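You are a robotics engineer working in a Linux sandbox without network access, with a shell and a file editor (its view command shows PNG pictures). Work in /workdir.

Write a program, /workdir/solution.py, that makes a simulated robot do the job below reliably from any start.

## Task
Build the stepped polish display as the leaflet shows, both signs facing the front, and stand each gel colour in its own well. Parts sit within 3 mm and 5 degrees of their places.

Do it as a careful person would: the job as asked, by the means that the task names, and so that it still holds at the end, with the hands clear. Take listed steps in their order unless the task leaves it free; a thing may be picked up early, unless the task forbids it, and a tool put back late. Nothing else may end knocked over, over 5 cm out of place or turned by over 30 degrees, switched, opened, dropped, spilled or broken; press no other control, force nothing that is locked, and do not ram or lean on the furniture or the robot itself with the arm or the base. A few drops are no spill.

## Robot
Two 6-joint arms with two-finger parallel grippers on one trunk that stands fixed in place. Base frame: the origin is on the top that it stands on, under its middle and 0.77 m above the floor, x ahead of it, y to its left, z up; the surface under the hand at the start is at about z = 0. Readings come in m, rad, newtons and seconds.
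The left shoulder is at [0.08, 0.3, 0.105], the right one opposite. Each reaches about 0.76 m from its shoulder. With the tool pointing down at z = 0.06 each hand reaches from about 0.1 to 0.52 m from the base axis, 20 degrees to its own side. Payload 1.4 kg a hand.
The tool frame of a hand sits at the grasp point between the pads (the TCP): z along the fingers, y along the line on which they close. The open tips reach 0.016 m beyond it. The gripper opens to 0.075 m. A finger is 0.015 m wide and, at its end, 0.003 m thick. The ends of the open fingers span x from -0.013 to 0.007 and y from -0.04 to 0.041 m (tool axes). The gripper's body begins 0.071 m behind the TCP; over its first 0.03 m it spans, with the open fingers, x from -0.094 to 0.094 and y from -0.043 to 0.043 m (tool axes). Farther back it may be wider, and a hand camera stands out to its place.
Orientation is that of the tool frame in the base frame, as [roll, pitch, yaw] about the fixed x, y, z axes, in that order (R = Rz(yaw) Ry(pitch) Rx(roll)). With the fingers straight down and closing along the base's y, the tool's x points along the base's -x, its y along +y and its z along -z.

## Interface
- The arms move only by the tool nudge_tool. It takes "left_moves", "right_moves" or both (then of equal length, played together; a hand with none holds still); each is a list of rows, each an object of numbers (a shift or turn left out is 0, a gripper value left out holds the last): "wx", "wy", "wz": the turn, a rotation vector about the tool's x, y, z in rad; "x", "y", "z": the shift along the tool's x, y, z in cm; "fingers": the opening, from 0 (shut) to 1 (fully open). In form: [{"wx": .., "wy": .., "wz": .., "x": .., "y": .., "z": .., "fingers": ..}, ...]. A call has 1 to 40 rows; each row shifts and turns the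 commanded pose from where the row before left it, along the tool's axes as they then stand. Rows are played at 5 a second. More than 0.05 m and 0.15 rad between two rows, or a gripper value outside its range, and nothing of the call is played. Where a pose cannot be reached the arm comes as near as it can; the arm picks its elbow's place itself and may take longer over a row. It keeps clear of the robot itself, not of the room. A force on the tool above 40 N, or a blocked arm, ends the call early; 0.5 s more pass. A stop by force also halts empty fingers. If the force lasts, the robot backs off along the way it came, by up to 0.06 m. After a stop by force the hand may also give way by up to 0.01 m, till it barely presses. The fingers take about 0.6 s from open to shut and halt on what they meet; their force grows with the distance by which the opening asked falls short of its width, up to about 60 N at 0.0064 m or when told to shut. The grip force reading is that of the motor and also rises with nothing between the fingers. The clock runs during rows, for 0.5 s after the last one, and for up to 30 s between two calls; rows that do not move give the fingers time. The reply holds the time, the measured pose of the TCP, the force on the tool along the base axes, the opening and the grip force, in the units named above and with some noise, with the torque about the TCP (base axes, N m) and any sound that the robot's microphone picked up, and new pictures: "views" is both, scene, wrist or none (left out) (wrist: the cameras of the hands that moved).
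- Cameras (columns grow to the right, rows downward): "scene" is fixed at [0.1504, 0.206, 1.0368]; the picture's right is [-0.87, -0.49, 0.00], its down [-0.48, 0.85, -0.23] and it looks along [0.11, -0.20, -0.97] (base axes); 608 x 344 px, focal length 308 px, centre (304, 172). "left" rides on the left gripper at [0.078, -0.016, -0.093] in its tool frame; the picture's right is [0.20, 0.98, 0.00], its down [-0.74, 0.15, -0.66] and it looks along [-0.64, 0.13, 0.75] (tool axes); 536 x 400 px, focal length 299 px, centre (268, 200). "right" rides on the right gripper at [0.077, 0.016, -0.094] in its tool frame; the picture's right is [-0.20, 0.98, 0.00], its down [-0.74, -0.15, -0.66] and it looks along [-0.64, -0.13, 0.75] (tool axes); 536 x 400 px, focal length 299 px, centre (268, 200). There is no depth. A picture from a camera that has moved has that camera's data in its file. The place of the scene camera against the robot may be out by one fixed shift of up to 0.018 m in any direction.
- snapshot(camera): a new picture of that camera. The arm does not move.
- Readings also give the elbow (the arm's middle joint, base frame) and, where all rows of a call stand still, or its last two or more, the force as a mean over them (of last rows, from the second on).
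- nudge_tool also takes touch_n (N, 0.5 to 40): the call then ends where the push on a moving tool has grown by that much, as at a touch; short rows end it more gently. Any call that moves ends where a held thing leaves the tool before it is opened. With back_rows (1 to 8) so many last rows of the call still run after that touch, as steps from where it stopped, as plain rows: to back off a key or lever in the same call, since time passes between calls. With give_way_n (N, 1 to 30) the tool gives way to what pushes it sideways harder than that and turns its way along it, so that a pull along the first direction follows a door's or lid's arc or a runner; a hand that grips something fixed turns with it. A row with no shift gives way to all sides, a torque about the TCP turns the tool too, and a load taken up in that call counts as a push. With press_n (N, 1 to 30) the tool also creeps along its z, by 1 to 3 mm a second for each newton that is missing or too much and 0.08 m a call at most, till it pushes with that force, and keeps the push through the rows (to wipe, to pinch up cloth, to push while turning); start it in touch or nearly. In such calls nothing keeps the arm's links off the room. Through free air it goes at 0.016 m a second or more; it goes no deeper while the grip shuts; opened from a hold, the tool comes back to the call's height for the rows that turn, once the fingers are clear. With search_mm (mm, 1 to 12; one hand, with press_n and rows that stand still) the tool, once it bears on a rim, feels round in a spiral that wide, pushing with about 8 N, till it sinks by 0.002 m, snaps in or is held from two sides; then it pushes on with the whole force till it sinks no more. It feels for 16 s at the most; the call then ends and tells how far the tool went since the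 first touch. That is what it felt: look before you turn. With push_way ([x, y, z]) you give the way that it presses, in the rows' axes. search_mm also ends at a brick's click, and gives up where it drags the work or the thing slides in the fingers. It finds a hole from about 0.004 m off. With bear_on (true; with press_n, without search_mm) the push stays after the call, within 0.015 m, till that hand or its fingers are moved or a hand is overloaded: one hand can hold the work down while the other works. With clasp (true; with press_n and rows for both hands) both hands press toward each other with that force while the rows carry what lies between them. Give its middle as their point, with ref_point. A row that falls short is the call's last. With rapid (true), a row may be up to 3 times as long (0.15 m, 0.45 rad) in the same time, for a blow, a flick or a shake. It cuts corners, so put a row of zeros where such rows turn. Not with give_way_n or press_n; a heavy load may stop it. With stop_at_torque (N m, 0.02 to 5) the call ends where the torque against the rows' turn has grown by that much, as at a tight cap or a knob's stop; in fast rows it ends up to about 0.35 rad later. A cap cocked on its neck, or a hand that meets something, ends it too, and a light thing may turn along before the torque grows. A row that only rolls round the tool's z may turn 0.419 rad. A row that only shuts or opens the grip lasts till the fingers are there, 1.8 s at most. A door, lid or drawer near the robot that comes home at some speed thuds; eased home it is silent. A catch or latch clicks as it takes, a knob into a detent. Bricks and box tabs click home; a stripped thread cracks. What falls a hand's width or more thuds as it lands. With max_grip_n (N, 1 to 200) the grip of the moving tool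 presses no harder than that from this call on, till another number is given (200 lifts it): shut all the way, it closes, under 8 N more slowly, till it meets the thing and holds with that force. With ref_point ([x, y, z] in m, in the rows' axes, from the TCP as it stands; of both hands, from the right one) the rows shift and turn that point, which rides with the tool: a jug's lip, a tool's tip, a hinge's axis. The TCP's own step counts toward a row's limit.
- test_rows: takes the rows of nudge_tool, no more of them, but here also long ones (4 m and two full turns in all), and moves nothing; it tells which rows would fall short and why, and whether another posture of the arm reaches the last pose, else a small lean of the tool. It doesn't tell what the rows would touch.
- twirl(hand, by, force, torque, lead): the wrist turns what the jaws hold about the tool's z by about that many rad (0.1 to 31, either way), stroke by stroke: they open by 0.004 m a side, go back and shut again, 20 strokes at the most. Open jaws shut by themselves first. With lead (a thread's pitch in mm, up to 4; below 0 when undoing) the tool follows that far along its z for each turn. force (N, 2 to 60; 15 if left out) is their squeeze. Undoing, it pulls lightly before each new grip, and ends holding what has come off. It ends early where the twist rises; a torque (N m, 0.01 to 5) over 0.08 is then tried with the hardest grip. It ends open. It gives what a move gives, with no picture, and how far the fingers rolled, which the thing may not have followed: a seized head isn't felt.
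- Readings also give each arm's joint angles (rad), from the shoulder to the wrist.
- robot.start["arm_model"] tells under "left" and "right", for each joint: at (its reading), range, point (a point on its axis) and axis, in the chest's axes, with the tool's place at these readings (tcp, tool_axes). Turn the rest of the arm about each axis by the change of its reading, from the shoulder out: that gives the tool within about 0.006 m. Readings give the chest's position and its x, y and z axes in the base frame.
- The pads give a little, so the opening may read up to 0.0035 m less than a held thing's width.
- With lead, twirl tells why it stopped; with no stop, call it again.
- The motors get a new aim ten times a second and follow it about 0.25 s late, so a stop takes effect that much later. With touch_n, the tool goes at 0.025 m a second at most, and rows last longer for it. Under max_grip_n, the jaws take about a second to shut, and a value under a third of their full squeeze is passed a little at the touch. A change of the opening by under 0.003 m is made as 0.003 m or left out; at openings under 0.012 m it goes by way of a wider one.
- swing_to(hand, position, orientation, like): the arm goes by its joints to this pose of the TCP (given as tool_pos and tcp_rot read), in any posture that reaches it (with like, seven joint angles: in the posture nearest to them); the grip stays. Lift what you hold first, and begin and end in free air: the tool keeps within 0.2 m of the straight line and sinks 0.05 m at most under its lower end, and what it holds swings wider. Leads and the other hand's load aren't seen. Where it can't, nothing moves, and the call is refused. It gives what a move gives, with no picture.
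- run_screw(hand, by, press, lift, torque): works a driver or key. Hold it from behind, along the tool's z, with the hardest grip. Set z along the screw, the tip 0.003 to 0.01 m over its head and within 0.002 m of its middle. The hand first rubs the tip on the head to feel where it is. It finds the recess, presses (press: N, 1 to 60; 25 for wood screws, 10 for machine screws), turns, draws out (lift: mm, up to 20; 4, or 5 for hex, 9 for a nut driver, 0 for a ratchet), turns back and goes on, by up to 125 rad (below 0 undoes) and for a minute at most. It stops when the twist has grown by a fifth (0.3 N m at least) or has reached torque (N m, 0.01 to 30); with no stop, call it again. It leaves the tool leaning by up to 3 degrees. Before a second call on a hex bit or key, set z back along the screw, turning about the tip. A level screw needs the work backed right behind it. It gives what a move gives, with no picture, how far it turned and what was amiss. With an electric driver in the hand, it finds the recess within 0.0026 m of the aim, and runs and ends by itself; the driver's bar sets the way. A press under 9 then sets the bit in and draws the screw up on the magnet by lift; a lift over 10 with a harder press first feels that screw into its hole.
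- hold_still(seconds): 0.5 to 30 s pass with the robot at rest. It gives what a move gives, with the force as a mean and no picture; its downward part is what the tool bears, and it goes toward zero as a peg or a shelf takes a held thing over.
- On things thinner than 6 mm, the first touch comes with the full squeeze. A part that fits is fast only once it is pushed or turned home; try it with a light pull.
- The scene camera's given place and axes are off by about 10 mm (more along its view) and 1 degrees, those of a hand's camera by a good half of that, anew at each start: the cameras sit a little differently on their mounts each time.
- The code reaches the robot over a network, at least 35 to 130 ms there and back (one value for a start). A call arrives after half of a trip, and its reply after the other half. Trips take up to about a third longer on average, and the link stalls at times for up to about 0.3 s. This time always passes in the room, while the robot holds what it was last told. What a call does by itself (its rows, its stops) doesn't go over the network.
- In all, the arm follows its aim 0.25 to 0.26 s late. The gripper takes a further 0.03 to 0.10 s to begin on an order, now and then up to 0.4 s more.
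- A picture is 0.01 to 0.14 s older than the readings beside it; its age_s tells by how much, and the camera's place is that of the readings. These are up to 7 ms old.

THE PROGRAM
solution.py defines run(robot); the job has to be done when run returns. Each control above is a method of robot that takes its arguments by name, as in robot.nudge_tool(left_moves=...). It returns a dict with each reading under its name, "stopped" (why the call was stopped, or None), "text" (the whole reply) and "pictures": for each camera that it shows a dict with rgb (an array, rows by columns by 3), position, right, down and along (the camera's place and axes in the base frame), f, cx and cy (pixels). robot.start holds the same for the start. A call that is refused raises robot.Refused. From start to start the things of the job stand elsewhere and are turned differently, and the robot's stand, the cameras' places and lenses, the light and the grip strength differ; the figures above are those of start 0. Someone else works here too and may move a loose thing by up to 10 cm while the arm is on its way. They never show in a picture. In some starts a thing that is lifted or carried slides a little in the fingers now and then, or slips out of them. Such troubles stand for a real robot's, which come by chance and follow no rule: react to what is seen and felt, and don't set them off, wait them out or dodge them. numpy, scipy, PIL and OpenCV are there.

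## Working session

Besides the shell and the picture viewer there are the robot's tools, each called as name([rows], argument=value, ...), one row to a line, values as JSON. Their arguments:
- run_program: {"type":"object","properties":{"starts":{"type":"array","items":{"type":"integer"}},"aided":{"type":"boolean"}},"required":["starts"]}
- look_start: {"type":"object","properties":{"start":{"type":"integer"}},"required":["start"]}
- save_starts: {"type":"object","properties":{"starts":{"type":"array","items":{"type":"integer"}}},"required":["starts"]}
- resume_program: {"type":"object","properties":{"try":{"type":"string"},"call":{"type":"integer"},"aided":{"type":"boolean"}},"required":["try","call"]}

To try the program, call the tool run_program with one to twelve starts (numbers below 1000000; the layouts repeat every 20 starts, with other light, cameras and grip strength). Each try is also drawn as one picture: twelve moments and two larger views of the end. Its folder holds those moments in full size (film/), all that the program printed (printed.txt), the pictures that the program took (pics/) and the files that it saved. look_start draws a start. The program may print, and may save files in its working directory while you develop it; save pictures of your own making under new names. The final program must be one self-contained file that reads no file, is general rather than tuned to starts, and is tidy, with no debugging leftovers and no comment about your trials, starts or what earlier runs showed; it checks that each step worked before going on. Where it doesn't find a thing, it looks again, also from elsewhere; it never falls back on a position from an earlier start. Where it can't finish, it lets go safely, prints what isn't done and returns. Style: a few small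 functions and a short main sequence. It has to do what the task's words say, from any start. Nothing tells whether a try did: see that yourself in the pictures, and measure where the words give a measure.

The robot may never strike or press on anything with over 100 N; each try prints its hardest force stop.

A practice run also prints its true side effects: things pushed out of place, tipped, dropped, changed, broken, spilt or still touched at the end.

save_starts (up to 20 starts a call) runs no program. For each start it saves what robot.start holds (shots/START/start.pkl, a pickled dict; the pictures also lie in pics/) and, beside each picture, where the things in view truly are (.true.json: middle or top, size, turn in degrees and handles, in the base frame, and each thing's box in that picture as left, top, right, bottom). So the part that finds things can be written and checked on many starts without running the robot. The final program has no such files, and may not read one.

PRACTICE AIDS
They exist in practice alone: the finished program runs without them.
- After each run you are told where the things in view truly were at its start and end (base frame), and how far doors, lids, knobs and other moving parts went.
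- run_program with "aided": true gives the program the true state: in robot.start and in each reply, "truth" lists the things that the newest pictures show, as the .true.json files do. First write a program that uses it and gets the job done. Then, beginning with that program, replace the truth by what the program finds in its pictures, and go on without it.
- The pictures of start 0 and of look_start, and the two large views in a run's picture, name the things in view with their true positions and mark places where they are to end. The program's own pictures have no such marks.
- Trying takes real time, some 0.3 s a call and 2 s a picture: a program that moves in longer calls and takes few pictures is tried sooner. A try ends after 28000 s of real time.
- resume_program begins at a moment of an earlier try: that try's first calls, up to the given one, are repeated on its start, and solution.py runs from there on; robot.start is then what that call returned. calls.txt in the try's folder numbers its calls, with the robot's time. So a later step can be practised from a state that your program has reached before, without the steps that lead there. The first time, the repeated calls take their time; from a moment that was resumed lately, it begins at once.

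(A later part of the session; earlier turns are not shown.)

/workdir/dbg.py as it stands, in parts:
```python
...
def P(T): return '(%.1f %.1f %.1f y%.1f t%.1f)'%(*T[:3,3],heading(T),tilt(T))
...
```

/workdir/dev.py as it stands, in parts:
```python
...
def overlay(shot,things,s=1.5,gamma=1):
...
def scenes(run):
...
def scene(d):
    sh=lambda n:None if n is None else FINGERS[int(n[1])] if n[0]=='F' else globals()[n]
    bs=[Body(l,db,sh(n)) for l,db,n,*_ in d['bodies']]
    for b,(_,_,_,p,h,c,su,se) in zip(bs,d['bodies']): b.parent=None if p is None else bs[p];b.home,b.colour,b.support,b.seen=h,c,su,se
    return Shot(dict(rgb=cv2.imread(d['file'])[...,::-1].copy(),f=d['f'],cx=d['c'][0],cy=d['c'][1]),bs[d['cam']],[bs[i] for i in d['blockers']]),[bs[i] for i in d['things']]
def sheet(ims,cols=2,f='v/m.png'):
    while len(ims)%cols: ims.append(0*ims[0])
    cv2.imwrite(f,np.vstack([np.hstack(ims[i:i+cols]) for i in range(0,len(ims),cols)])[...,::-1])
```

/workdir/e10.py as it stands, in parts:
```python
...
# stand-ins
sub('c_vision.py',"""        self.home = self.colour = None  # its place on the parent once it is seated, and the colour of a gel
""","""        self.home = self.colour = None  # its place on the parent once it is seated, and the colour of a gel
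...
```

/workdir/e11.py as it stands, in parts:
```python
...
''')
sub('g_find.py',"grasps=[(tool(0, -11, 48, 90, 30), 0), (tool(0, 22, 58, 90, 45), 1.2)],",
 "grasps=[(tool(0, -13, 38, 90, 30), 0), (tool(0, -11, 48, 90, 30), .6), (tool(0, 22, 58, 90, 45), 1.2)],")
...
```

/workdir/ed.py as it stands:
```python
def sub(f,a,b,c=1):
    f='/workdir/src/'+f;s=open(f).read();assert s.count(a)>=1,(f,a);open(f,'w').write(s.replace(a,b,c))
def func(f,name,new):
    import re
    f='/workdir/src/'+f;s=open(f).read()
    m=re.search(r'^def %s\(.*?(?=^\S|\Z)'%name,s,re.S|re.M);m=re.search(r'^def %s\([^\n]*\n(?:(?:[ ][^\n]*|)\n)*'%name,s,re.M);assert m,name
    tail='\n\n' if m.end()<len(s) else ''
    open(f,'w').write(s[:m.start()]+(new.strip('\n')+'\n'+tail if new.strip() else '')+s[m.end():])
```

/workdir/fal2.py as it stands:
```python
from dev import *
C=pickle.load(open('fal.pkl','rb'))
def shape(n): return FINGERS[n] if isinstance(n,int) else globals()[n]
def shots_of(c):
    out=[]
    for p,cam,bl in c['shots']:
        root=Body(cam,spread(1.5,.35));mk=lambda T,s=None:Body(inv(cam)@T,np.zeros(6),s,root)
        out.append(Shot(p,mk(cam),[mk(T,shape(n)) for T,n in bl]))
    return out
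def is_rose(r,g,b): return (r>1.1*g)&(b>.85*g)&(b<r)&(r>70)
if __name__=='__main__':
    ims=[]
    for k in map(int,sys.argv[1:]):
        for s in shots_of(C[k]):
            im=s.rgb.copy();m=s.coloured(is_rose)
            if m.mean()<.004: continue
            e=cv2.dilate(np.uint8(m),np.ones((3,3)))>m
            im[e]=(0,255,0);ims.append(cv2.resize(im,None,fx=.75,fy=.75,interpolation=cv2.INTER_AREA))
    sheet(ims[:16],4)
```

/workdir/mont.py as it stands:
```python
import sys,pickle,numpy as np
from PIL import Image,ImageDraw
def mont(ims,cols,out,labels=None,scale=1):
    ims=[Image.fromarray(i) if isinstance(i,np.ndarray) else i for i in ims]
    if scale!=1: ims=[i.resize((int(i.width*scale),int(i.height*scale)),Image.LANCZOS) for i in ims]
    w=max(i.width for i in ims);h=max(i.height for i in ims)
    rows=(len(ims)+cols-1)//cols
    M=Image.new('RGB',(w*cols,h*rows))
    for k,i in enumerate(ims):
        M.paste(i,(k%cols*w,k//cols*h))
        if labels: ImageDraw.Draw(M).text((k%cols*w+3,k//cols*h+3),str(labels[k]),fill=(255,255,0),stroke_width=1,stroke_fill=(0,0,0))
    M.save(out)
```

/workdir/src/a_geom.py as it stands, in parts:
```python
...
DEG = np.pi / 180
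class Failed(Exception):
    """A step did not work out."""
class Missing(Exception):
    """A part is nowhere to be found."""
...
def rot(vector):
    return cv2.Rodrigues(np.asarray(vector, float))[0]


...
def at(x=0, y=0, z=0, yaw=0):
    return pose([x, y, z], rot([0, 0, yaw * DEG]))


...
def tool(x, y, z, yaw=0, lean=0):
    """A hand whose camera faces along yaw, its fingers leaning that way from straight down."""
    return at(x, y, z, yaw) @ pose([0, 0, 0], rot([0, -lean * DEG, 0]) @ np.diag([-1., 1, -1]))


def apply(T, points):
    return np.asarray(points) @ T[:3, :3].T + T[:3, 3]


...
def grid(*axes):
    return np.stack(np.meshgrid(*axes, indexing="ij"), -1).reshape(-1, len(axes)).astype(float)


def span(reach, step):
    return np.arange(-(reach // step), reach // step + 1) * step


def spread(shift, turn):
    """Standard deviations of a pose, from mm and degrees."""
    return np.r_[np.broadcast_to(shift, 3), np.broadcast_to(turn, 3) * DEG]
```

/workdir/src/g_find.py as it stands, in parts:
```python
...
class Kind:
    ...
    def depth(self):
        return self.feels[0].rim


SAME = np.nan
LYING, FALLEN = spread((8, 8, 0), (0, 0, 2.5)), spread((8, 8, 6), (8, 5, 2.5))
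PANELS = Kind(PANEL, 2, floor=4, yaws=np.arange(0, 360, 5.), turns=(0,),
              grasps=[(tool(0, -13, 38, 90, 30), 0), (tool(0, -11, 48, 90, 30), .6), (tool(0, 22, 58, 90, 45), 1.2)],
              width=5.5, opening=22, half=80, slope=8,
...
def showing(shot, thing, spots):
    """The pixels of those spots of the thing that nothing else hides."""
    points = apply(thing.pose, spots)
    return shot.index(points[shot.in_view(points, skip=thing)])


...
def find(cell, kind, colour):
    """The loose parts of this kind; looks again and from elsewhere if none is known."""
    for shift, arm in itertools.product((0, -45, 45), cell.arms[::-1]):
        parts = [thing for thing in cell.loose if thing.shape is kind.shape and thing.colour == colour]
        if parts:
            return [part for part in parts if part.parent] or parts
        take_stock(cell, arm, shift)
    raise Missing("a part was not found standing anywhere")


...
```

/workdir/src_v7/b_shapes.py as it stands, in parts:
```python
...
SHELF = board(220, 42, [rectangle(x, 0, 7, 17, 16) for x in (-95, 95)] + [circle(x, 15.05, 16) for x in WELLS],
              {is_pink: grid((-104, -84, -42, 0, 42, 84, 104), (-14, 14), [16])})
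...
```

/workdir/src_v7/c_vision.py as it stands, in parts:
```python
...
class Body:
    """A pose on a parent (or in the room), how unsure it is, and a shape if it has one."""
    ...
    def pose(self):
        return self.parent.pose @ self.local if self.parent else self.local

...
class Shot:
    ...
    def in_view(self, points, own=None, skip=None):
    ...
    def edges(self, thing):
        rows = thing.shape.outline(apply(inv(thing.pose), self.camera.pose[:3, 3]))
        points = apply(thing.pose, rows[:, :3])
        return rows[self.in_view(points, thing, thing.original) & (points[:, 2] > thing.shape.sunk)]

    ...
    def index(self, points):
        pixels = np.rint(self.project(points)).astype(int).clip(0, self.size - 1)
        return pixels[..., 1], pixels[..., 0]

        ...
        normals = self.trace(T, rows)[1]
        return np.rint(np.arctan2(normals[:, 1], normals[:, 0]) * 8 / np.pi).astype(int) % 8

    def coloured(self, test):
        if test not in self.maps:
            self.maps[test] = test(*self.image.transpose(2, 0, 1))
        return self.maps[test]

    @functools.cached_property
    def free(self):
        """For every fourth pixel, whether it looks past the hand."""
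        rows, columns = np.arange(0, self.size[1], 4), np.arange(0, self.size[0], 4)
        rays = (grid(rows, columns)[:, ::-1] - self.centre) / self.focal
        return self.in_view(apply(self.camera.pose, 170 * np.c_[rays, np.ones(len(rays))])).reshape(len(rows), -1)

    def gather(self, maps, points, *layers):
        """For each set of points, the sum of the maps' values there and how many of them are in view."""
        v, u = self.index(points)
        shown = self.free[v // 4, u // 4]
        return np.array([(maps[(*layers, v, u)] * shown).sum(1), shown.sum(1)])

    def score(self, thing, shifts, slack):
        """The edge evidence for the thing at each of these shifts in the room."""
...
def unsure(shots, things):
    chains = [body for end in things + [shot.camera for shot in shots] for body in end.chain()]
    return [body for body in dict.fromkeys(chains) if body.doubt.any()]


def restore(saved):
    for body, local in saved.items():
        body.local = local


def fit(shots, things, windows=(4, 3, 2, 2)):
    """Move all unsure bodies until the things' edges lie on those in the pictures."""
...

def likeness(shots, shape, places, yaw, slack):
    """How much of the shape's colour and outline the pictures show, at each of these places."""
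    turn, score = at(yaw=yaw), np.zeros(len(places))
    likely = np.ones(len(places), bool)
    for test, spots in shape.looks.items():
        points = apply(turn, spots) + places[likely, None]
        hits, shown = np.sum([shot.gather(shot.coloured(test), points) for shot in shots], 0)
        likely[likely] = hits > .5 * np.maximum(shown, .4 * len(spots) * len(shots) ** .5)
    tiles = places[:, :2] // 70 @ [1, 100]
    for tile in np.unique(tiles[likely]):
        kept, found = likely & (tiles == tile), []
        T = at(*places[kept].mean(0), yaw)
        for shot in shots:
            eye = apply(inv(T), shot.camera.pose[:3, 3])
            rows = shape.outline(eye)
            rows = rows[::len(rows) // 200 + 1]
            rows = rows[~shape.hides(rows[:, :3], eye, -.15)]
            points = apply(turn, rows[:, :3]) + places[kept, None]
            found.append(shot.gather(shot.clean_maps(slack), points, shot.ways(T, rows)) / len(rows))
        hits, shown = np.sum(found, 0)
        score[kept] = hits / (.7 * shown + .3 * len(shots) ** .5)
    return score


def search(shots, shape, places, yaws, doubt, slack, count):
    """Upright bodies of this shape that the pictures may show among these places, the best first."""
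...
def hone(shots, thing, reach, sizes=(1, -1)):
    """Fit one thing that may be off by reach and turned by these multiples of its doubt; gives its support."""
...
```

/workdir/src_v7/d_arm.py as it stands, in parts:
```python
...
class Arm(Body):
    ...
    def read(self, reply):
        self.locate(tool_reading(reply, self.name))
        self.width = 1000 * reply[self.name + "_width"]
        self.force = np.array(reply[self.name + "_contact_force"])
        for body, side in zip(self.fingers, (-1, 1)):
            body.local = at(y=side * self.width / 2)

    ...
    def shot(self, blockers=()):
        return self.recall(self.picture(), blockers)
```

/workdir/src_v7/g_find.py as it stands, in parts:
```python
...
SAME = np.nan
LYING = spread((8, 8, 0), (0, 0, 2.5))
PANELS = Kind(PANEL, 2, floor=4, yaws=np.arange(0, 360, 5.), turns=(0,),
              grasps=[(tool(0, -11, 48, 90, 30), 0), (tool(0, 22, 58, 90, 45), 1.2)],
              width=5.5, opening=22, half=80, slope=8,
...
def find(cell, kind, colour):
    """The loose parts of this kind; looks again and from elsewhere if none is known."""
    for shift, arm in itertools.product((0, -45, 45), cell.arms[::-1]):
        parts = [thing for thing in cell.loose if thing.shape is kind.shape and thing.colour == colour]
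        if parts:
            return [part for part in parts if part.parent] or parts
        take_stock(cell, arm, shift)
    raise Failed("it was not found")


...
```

View /workdir/v/m.png

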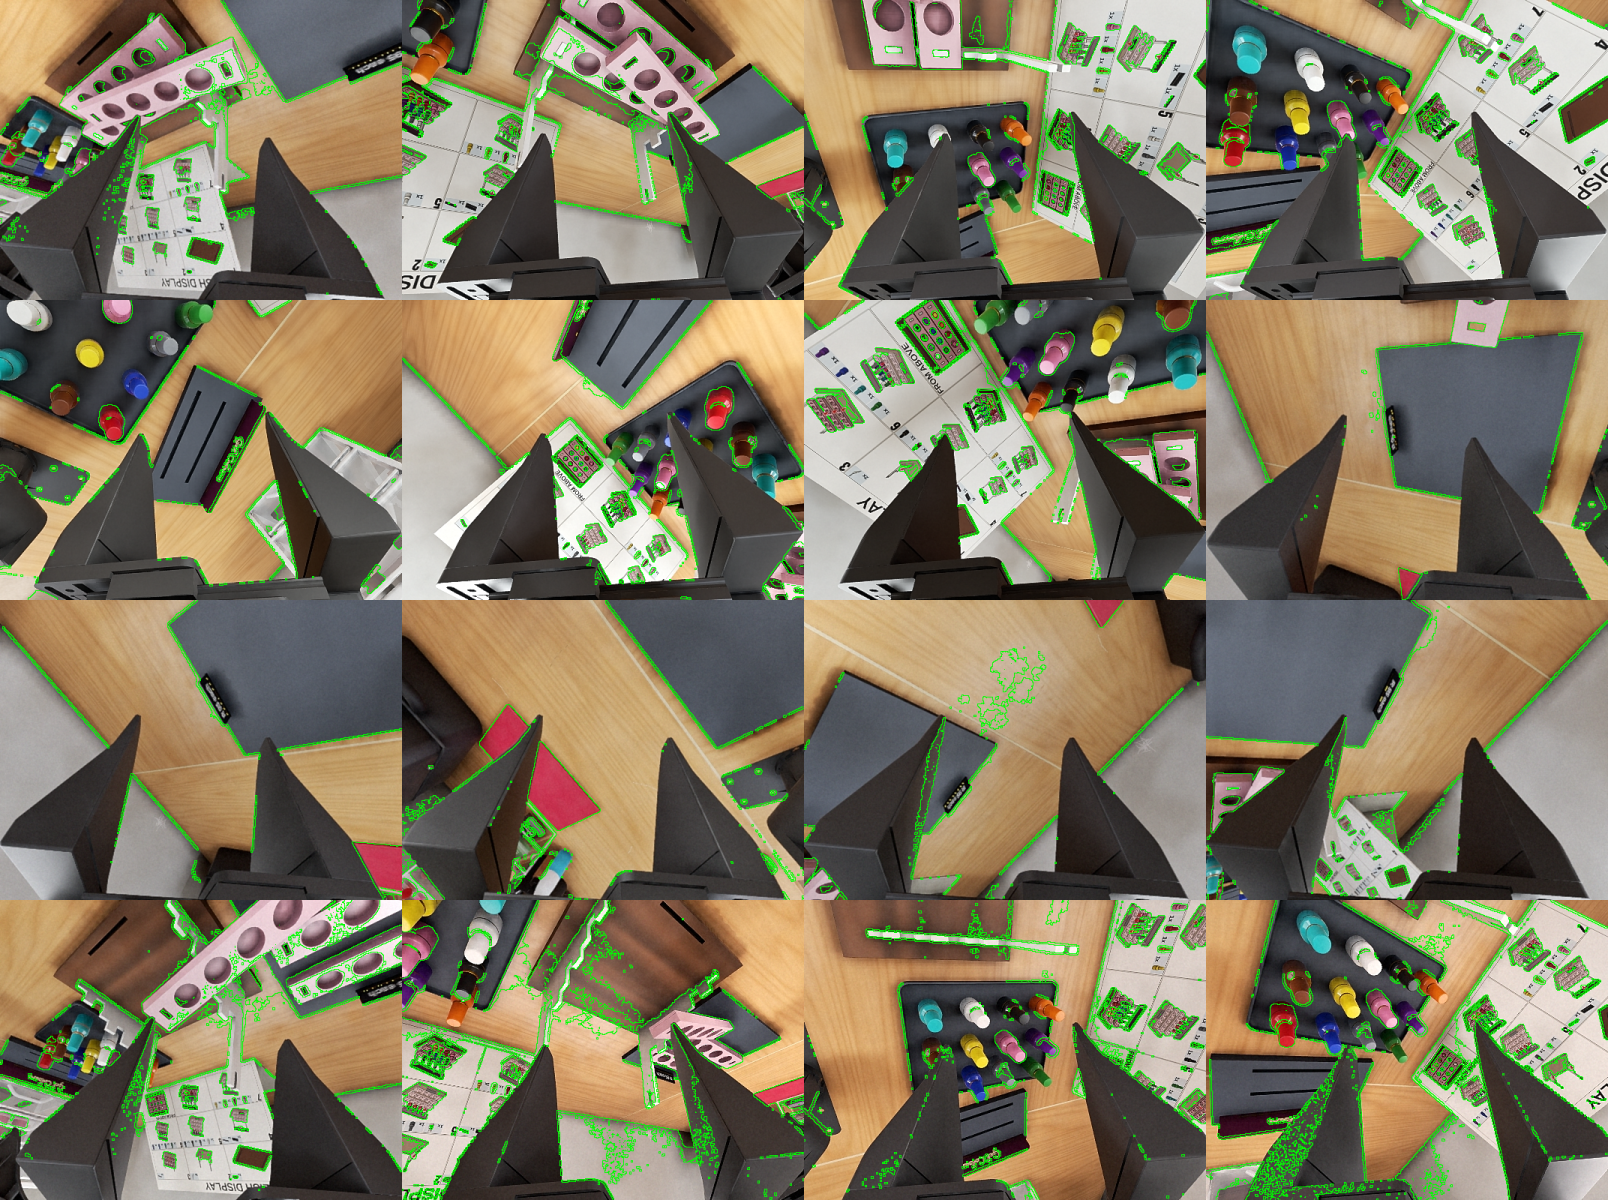

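```bash
cd /workdir && cp src_v7/g_find.py src/g_find.py && cat > e12.py <<'E'
from ed import *
sub('g_find.py',"grasps=[(tool(0, -11, 48, 90, 30), 0), (tool(0, 22, 58, 90, 45), 1.2)],",
 "grasps=[(tool(0, -13, 38, 90, 30), 0), (tool(0, -11, 48, 90, 30), .6), (tool(0, 22, 58, 90, 45), 1.2)],")
sub('g_find.py','''    raise Failed("it was not found")''','''    raise Missing("a part was not found standing anywhere")''')
sub('g_find.py','''LYING = spread((8, 8, 0), (0, 0, 2.5))
''','''LYING, FALLEN = spread((8, 8, 0), (0, 0, 2.5)), spread((8, 8, 6), (8, 5, 2.5))
''')
sub('c_vision.py','def likeness(shots, shape, places, yaw, slack):','def likeness(shots, shape, places, turn, slack):')
sub('c_vision.py','''    turn, score = at(yaw=yaw), np.zeros(len(places))
    likely = np.ones(len(places), bool)
''','''    score, likely = np.zeros(len(places)), np.ones(len(places), bool)
''')
sub('c_vision.py','T = at(*places[kept].mean(0), yaw)','T = pose(places[kept].mean(0)) @ turn')
func('c_vision.py','search','''def search(shots, shape, places, yaws, doubt, slack, count, slopes=(0,)):
    """Bodies of this shape that the pictures may show among these places, the best first."""
    turns = np.array([at(yaw=yaw) @ pose([0, 0, 0], rot([0, slope * DEG, 0])) for yaw in yaws for slope in slopes])
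    scores, found = np.array([likeness(shots, shape, places, turn, slack) for turn in turns if count]), []
    start = {body: body.local for body in unsure(shots, [])}
    while len(found) < count and scores.max() > .15:
        i, j = np.unravel_index(scores.argmax(), scores.shape)
        found.append(Body(pose(places[j]) @ turns[i], doubt, shape))
        fit(shots, found[-1:], (3 * slack, 2 * slack, slack, 3, 2))
        restore(start)
        found[-1].merit = scores.max() ** .5 * found[-1].support
        alike = turns[:, :3, 0] @ turns[i, :3, 0] > np.cos(11.9 * DEG)
        scores[np.ix_(alike, norm(places - places[j], axis=1) < 14)] = 0
    return sorted(found, key=lambda thing: -thing.merit)
''')
E
python3 e12.py && cat > fal3.py <<'E'
from fal2 import *
def fallen(shots,known):
    places=grid(np.arange(50,460,9),span(480,9),np.arange(0,110,12))
    hits,shown=np.sum([shot.gather(shot.coloured(is_pink),places[:,None]+[0,0,16]) for shot in shots],0)
    keep=(hits>1)&(hits>.6*shown)
    for t in known:
        if t.shape is SHELF: keep&=(abs(apply(inv(t.pose),places))>(110,20,9)).any(1)
    places=places[keep];t0=time.time()
    f=search(shots,SHELF,places,np.arange(0,180,6.),FALLEN,5,8,span(27,9))
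    t1=time.time()
    for t in f:
        t.m0=t.merit;st={b:b.local for b in unsure(shots,[])};hone(shots,t,8,(1,-1,2,-2));restore(st)
    print('  places',len(places),'t %.1f %.1f'%(t1-t0,time.time()-t1))
    return sorted(f,key=lambda t:-t.support)
for k in map(int,sys.argv[1:]):
    c=C[k];known=[Body(T,shape=shape(n)) for T,n in c['disp']]
    want=[]
    for p,y,(lo,hi) in c['truth']:
        T=at(1000*p[0],1000*p[1],12,y)
        if (lo,hi)==(.012,.028): known.append(Body(T,shape=SHELF))
        elif not any(norm(b.pose[:2,3]-T[:2,3])<6 and b.shape is SHELF for b in known): want.append((p,y,round(np.degrees(np.arcsin((hi-lo-.016)/.22)))))
    shots=shots_of(c)
    for s in shots: s.blockers+=known
    print(k,c['run'],want)
    for t in fallen(shots,known)[:4]: print('   ',P(t.pose),'%.2f %.2f'%(t.m0,t.support),t.seen)
E
export OMP_NUM_THREADS=1; (timeout 550 python3 fal3.py 0 1 2 3 4 5 > f1.txt 2>&1 &); timeout 550 python3 fal3.py 6 7 8 9 10 11 > f2.txt 2>&1; sleep 15; cat f1.txt f2.txt
```

```text
6 047_start3 [([0.247, 0.108, 0.061], -92.0, 22)]
  places 2805 t 49.0 37.2
    (371.7 246.2 10.4 y91.2 t0.9) 0.76 0.99 262
    (371.0 245.7 10.5 y91.0 t1.2) 0.79 0.98 393
    (373.9 245.2 6.4 y92.3 t2.9) 0.79 0.94 48
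    (297.9 248.0 10.8 y89.7 t0.5) 0.77 0.93 407
7 047_start3 [([0.245, 0.154, 0.051], -89.0, 17), ([0.117, 0.013, 0.008], -87.0, 0)]
  places 2158 t 33.7 30.5
    (244.1 151.0 43.0 y90.5 t16.9) 0.66 0.95 1207
    (244.1 151.0 43.0 y90.5 t16.9) 0.68 0.95 1211
    (244.1 151.0 43.0 y90.5 t16.9) 0.74 0.95 1213
    (244.1 151.0 43.0 y90.5 t16.9) 0.72 0.95 1212
8 047_start4 [([0.225, 0.114, 0.055], -94.0, 19)]
  places 2473 t 19.1 5.7
    (365.2 347.7 11.2 y91.2 t0.4) 0.72 1.00 1673
    (298.8 285.8 9.3 y90.8 t0.7) 0.71 0.98 177
    (367.9 349.3 8.4 y91.6 t7.6) 0.77 0.98 345
    (367.4 350.6 7.6 y90.8 t1.2) 0.82 0.96 188
9 047_start4 [([0.148, 0.142, 0.008], -89.0, 0)]
  places 1862 t 13.1 20.2
    (300.5 216.6 14.2 y17.8 t9.0) 0.31 0.98 207
    (298.0 214.5 11.7 y18.0 t1.9) 0.62 0.96 600
    (297.6 214.7 11.1 y18.0 t0.6) 0.51 0.93 653
    (298.3 214.3 10.0 y17.9 t1.9) 0.79 0.90 305
10 047_start5 [([0.113, 0.108, 0.008], 88.0, 0)]
  places 1839 t 14.0 5.0
    (303.2 281.1 10.0 y89.2 t1.8) 0.68 0.99 284
    (303.3 281.5 10.3 y89.2 t0.7) 0.81 0.99 299
    (377.9 278.3 8.9 y90.6 t1.3) 0.82 0.98 650
    (376.8 279.2 9.5 y90.7 t1.3) 0.79 0.98 427
11 047_start5 [([0.113, 0.108, 0.008], 88.0, 0), ([0.224, 0.152, 0.04], -121.0, 10)]
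  places 1389 t 13.0 18.5
    (223.4 151.1 32.0 y59.2 t11.1) 0.76 0.97 862
    (223.4 151.1 32.1 y59.2 t11.1) 0.68 0.97 862
    (223.5 151.1 32.0 y59.2 t11.1) 0.67 0.97 862
    (223.4 151.1 32.1 y59.2 t11.1) 0.68 0.97 861
```

```bash
cd /workdir && cat f1.txt; cat > e13.py <<'E'
from ed import *
sub('c_vision.py','''    @functools.cached_property
    def free(self):
        """For every fourth pixel, whether it looks past the hand."""
        rows, columns = np.arange(0, self.size[1], 4), np.arange(0, self.size[0], 4)
        rays = (grid(rows, columns)[:, ::-1] - self.centre) / self.focal
        return self.in_view(apply(self.camera.pose, 170 * np.c_[rays, np.ones(len(rays))])).reshape(len(rows), -1)
''','''    def clear_to(self, depth):
        """For every fourth pixel, whether no known body is in the way up to this depth."""
        rows, columns = np.arange(0, self.size[1], 4), np.arange(0, self.size[0], 4)
        rays = (grid(rows, columns)[:, ::-1] - self.centre) / self.focal
        return self.in_view(apply(self.camera.pose, depth * np.c_[rays, np.ones(len(rays))])).reshape(len(rows), -1)

    @functools.cached_property
    def free(self):
        """The pixels to search in: those that look past the hand."""
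        return self.clear_to(170)
''')
E
python3 e13.py; python3 - <<'E'
s=open('/workdir/fal3.py').read()
a=s.index('def fallen');b=s.index('for k in map')
s=s[:a]+'''def fallen(shots,known):
    for s in shots: s.free=s.clear_to(900)
    places=grid(np.arange(50,460,9),span(480,9),np.arange(0,110,12))
    hits,shown=np.sum([shot.gather(shot.coloured(is_pink),places[:,None]+[0,0,16]) for shot in shots],0)
    places=places[(hits>0)&(hits>.6*shown)];t0=time.time()
    f=search(shots,SHELF,places,np.arange(0,180,6.),FALLEN,5,8,span(27,9))
    print('  places',len(places),'t %.1f'%(time.time()-t0))
    return f
'''+s[b:].replace("s.blockers+=known","s.blockers+=known[1:]").replace("t.m0","t.merit")
open('/workdir/fal3.py','w').write(s)
E
export OMP_NUM_THREADS=1; timeout 550 python3 fal3.py 0 1 2 3 4 5 > f1.txt 2>&1 & timeout 550 python3 fal3.py 6 7 8 9 10 11 > f2.txt 2>&1; wait; cat f1.txt f2.txt
```

```text
0 047_start0 [([0.217, 0.178, 0.037], -101.0, 9)]
  places 1401 t 24.3
    (216.5 177.3 28.3 y79.2 t8.8) 0.73 0.96 1290
    (215.5 176.9 27.4 y79.2 t8.7) 0.67 0.88 1147
    (432.0 -28.5 84.1 y146.0 t32.5) 0.34 0.46 770
    (457.5 -14.2 65.9 y149.9 t30.3) 0.33 0.43 1022
1 047_start1 [([0.221, 0.116, 0.05], -87.0, 16)]
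  places 3946 t 96.2
    (423.8 -153.3 -4.0 y132.6 t34.5) 0.29 0.37 3206
    (398.2 -143.5 18.7 y132.7 t34.9) 0.29 0.39 3076
    (417.2 -153.8 4.2 y132.3 t34.2) 0.28 0.38 3099
    (427.5 -169.7 -4.9 y130.4 t35.4) 0.28 0.37 3343
2 047_start1 [([0.156, 0.105, 0.023], -115.0, 2), ([0.159, 0.111, 0.039], -90.0, 5)]
  places 4663 t 53.1
    (159.3 109.9 30.5 y90.1 t3.5) 0.51 0.77 503
    (427.2 -234.3 -0.4 y42.5 t31.4) 0.25 0.37 2075
    (427.5 -249.8 -5.6 y48.7 t30.8) 0.25 0.36 2066
    (422.6 -155.4 -5.4 y132.2 t36.9) 0.25 0.37 1649
3 047_start1 [([0.231, 0.02, 0.075], -100.0, 0)]
  places 3498 t 53.9
    (425.1 -249.7 -2.9 y48.8 t31.9) 0.25 0.35 2348
    (422.0 -161.0 -1.5 y130.9 t34.0) 0.24 0.34 2091
    (417.0 -152.8 4.5 y131.0 t35.2) 0.23 0.34 1974
    (418.3 -181.4 4.8 y138.2 t35.9) 0.23 0.33 2279
4 047_start2 [([0.097, 0.054, 0.008], 91.0, 0)]
  places 2407 t 37.8
    (461.7 -41.7 -5.9 y134.9 t33.7) 0.27 0.37 1670
    (457.0 -58.3 -3.2 y138.4 t35.8) 0.26 0.36 1719
    (448.9 -68.8 4.0 y53.3 t31.2) 0.24 0.35 1783
    (453.4 -7.9 6.4 y132.4 t31.0) 0.24 0.34 1524
5 047_start2 [([0.097, 0.054, 0.008], 91.0, 0), ([0.194, 0.121, 0.05], 93.0, 0)]
  places 2434 t 16.6
    (442.8 -138.2 11.4 y134.4 t32.1) 0.21 0.29 1926
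    (437.5 -100.8 17.0 y146.7 t31.4) 0.19 0.26 1707
    (441.7 -110.0 10.6 y132.2 t31.9) 0.19 0.27 1693
    (453.0 -65.5 -6.1 y138.7 t33.4) 0.19 0.26 1421
6 047_start3 [([0.247, 0.108, 0.061], -92.0, 22)]
  places 1487 t 25.0
    (450.3 -247.8 54.1 y34.2 t28.5) 0.30 0.39 2524
    (446.7 -227.1 55.4 y32.1 t29.4) 0.30 0.38 2524
    (453.4 -261.5 60.9 y44.9 t29.7) 0.29 0.39 2507
    (448.5 -237.3 60.0 y37.7 t27.9) 0.28 0.37 2588
7 047_start3 [([0.245, 0.154, 0.051], -89.0, 17), ([0.117, 0.013, 0.008], -87.0, 0)]
  places 1808 t 23.7
    (244.1 151.0 42.9 y90.5 t16.9) 0.74 0.95 1246
    (244.1 151.0 42.9 y90.5 t16.9) 0.70 0.94 1155
    (244.1 150.7 43.1 y90.5 t16.9) 0.67 0.92 1189
    (244.2 149.1 43.0 y90.4 t17.1) 0.64 0.88 1171
8 047_start4 [([0.225, 0.114, 0.055], -94.0, 19)]
  places 1433 t 9.7
    (225.6 111.4 52.4 y85.8 t22.5) 0.39 0.54 1288
    (224.5 110.1 48.9 y86.3 t21.9) 0.31 0.47 1336
    (227.0 109.3 50.3 y86.9 t20.8) 0.31 0.46 1315
    (452.3 -200.7 61.6 y142.4 t31.3) 0.26 0.36 2011
9 047_start4 [([0.148, 0.142, 0.008], -89.0, 0)]
  places 1250 t 8.8
    (452.5 -6.0 51.4 y138.8 t28.2) 0.28 0.43 976
    (455.9 -49.8 58.6 y150.6 t31.2) 0.27 0.41 937
    (396.0 -20.3 84.7 y154.2 t27.9) 0.25 0.38 825
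    (451.8 -278.6 63.8 y44.8 t30.5) 0.24 0.33 1798
10 047_start5 [([0.113, 0.108, 0.008], 88.0, 0)]
  places 936 t 14.5
    (448.3 -51.2 42.4 y141.5 t31.2) 0.26 0.38 1480
    (457.2 -148.6 42.9 y48.9 t31.5) 0.26 0.36 2048
    (457.0 -152.0 44.5 y63.2 t31.9) 0.24 0.36 1950
    (452.3 -149.6 50.2 y144.2 t31.0) 0.22 0.30 1816
11 047_start5 [([0.113, 0.108, 0.008], 88.0, 0), ([0.224, 0.152, 0.04], -121.0, 10)]
  places 1445 t 18.1
    (223.7 150.9 31.9 y59.2 t11.2) 0.75 0.97 803
    (223.6 151.1 31.7 y59.2 t11.2) 0.68 0.95 800
    (223.4 151.1 31.6 y59.2 t11.1) 0.67 0.95 751
    (223.2 151.2 33.4 y59.1 t11.6) 0.66 0.93 838
```

```bash
cd /workdir && cat > pk.py <<'E'
from dev import *
out=[]
for run in sorted(glob.glob('runs/04[457]*')):
    run=run[5:];sc=scenes(run);v=[];w=[]
    for d in sc.values():
        if d['text'] in('reach','view') and d['file']:
            s,th=scene(d)
            for t in th:
                for test,acc in ((is_pink,v),(is_white,w)):
                    if test in t.shape.looks and t.support>.8:
                        px=s.image[showing(s,t,t.shape.looks[test])]
                        if len(px)>4: acc.append(np.median(px,0))
            if len(v)>12: break
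    f=lambda a:np.percentile([p[0]*p[2]/p[1]**2 for p in a],(0,50,100)) if a else None
    print(run,'pink',f(v),'white',f(w))
E
OMP_NUM_THREADS=1 timeout 550 python3 pk.py
```

```text
044_start14 pink [1.13 1.31 1.42] white [0.99 1.01 1.07]
044_start15 pink [1.11 1.25 1.36] white [0.97 1.01 1.05]
044_start16 pink [1.05 1.27 1.32] white [0.92 0.95 0.96]
044_start17 pink [1.09 1.23 1.52] white [0.97 0.99 1.  ]
044_start18 pink [1.08 1.19 1.34] white [0.98 1.   1.02]
044_start19 pink [1.15 1.21 1.25] white [1.09 1.1  1.12]
045_start20 pink [1.11 1.26 1.36] white [0.97 1.   1.02]
045_start21 pink [1.03 1.14 1.19] white [0.9  0.93 0.94]
045_start26 pink [1.11 1.24 1.4 ] white [0.97 0.99 1.01]
045_start27 pink [1.17 1.22 1.34] white [1.04 1.06 1.1 ]
045_start28 pink [1.08 1.23 1.37] white [0.94 0.98 1.  ]
045_start29 pink [1.   1.17 1.35] white [0.96 0.98 1.01]
045_start31 pink [1.08 1.27 1.37] white [0.94 0.96 0.97]
045_start33 pink [1.1  1.2  1.27] white [0.96 0.99 1.  ]
047_start0 pink [1.24 1.26 1.29] white [0.98 0.99 1.01]
047_start1 pink [1.18 1.2  1.33] white [0.98 0.99 1.  ]
047_start2 pink [1.2  1.21 1.22] white [0.94 0.98 1.01]
047_start3 pink [1.21 1.23 1.26] white [1.01 1.04 1.05]
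047_start4 pink [1.16 1.25 1.33] white [0.94 0.96 1.02]
047_start5 pink [1.2  1.22 1.25] white [0.97 0.98 1.02]
```

```bash
cd /workdir && sed -i 's/^def fallen/def is_rose(r,g,b): return is_pink(r,g,b)\&(r*b>1.09*g*g)\ndef fallen/; s/shot.coloured(is_pink)/shot.coloured(is_rose)/; s/np.arange(50,460,9)/np.arange(50,400,9)/; s/\[:4\]/[:3]/' fal3.py; export OMP_NUM_THREADS=1; timeout 550 python3 fal3.py 0 1 2 3 4 5 > f1.txt 2>&1 & timeout 550 python3 fal3.py 6 7 8 9 10 11 > f2.txt 2>&1; wait; cat f1.txt f2.txt
```

```text
0 047_start0 [([0.217, 0.178, 0.037], -101.0, 9)]
  places 675 t 5.0
    (216.5 177.3 28.3 y79.2 t8.8) 0.73 0.96 1290
    (216.5 176.8 27.9 y79.2 t8.8) 0.69 0.95 1204
    (215.5 176.9 27.4 y79.2 t8.7) 0.67 0.88 1147
1 047_start1 [([0.221, 0.116, 0.05], -87.0, 16)]
  places 886 t 7.7
    (225.8 115.1 45.7 y92.6 t24.8) 0.38 0.54 2210
    (225.0 115.3 45.5 y91.7 t26.5) 0.35 0.47 2133
    (225.3 111.6 40.2 y92.4 t19.1) 0.31 0.46 2049
2 047_start1 [([0.156, 0.105, 0.023], -115.0, 2), ([0.159, 0.111, 0.039], -90.0, 5)]
  places 996 t 6.5
    (159.3 109.9 30.5 y90.1 t3.5) 0.51 0.77 503
    (159.6 111.3 33.5 y90.2 t4.7) 0.45 0.74 511
    (159.6 110.1 31.2 y90.1 t3.5) 0.44 0.75 518
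3 047_start1 [([0.231, 0.02, 0.075], -100.0, 0)]
  places 502 t 3.7
    (225.8 24.0 94.8 y73.3 t29.9) 0.22 0.40 858
    (229.8 41.5 97.8 y73.2 t27.9) 0.20 0.37 849
    (398.8 -315.0 80.7 y104.2 t23.3) 0.20 0.38 1656
4 047_start2 [([0.097, 0.054, 0.008], 91.0, 0)]
  places 217 t 3.7
    (366.0 -4.0 105.6 y130.6 t30.1) 0.19 0.38 677
    (383.4 -224.1 109.2 y126.7 t28.7) 0.16 0.29 1737
    (380.9 -20.5 93.2 y130.4 t29.4) 0.16 0.32 871
5 047_start2 [([0.097, 0.054, 0.008], 91.0, 0), ([0.194, 0.121, 0.05], 93.0, 0)]
  places 987 t 3.3
    (193.2 280.9 8.7 y84.4 t29.0) 0.46 0.71 494
    (196.1 296.2 -0.1 y83.0 t29.2) 0.44 0.67 441
    (188.3 171.0 52.4 y88.2 t24.7) 0.28 0.44 606
6 047_start3 [([0.247, 0.108, 0.061], -92.0, 22)]
  places 874 t 5.8
    (247.1 105.1 52.2 y88.3 t22.1) 0.70 0.97 1367
    (245.7 105.0 54.2 y87.9 t22.8) 0.57 0.82 1282
    (248.0 100.1 54.5 y87.7 t25.1) 0.50 0.73 1286
7 047_start3 [([0.245, 0.154, 0.051], -89.0, 17), ([0.117, 0.013, 0.008], -87.0, 0)]
  places 1159 t 5.9
    (244.1 151.0 42.9 y90.5 t16.9) 0.74 0.95 1246
    (244.1 151.0 42.9 y90.5 t16.9) 0.70 0.94 1155
    (244.1 150.7 43.1 y90.5 t16.9) 0.67 0.92 1189
8 047_start4 [([0.225, 0.114, 0.055], -94.0, 19)]
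  places 939 t 5.6
    (225.6 111.4 52.4 y85.8 t22.5) 0.39 0.54 1288
    (224.5 110.1 48.9 y86.3 t21.9) 0.31 0.47 1336
    (227.0 109.3 50.3 y86.9 t20.8) 0.31 0.46 1315
9 047_start4 [([0.148, 0.142, 0.008], -89.0, 0)]
  places 729 t 3.1
    (147.2 141.0 -0.5 y90.5 t1.7) 0.55 0.86 492
    (147.4 137.3 2.7 y90.5 t2.7) 0.54 0.85 437
    (151.4 142.2 0.7 y91.4 t3.1) 0.44 0.76 441
10 047_start5 [([0.113, 0.108, 0.008], 88.0, 0)]
  places 265 t 1.6
    (363.4 -232.9 109.2 y145.5 t25.4) 0.09 0.23 1355
11 047_start5 [([0.113, 0.108, 0.008], 88.0, 0), ([0.224, 0.152, 0.04], -121.0, 10)]
  places 770 t 4.4
    (223.7 150.9 31.9 y59.2 t11.2) 0.75 0.97 803
    (223.6 151.1 31.7 y59.2 t11.2) 0.68 0.95 800
    (223.4 151.1 31.6 y59.2 t11.1) 0.67 0.95 751
```

```bash
cd /workdir && cat > fal4.py <<'E'
import sys;args=sys.argv[1:];sys.argv=sys.argv[:1]
exec(open('fal3.py').read().split('for k in map')[0])
ims=[]
for k in map(int,args):
    c=C[k];known=[Body(T,shape=shape(n)) for T,n in c['disp']]
    for p,y,(lo,hi) in c['truth']:
        if (lo,hi)==(.012,.028): known.append(Body(at(1000*p[0],1000*p[1],12,y),shape=SHELF))
    shots=shots_of(c)
    for s in shots: s.blockers+=known[1:]
    t=fallen(shots,known)[0];t0=time.time()
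    hone(shots,t,12,(1,-1,2.5,-2.5));print(k,P(t.pose),Rotation.from_matrix(t.pose[:3,:3]).as_euler('xyz',True),t.support,t.seen,time.time()-t0)
    ims+=[overlay(s,[t],1) for s in sorted(shots,key=lambda s:-len(s.edges(t)))[:3]]
sheet(ims,3)
E
OMP_NUM_THREADS=1 python3 fal4.py 1 8 3
```

```text
  places 886 t 7.5
1 (227.6 115.5 42.5 y92.6 t44.2) [-43.39   9.18  92.63] 0.9120476408612002 2183 8.345935583114624
  places 939 t 5.6
8 (229.8 110.8 48.2 y86.0 t45.5) [-44.19  12.22  86.01] 0.9821138211382113 1230 3.118553638458252
  places 502 t 3.7
3 (224.4 24.2 106.8 y73.2 t30.0) [-14.33  26.6   73.23] 0.45714285714285713 805 3.8841943740844727
```

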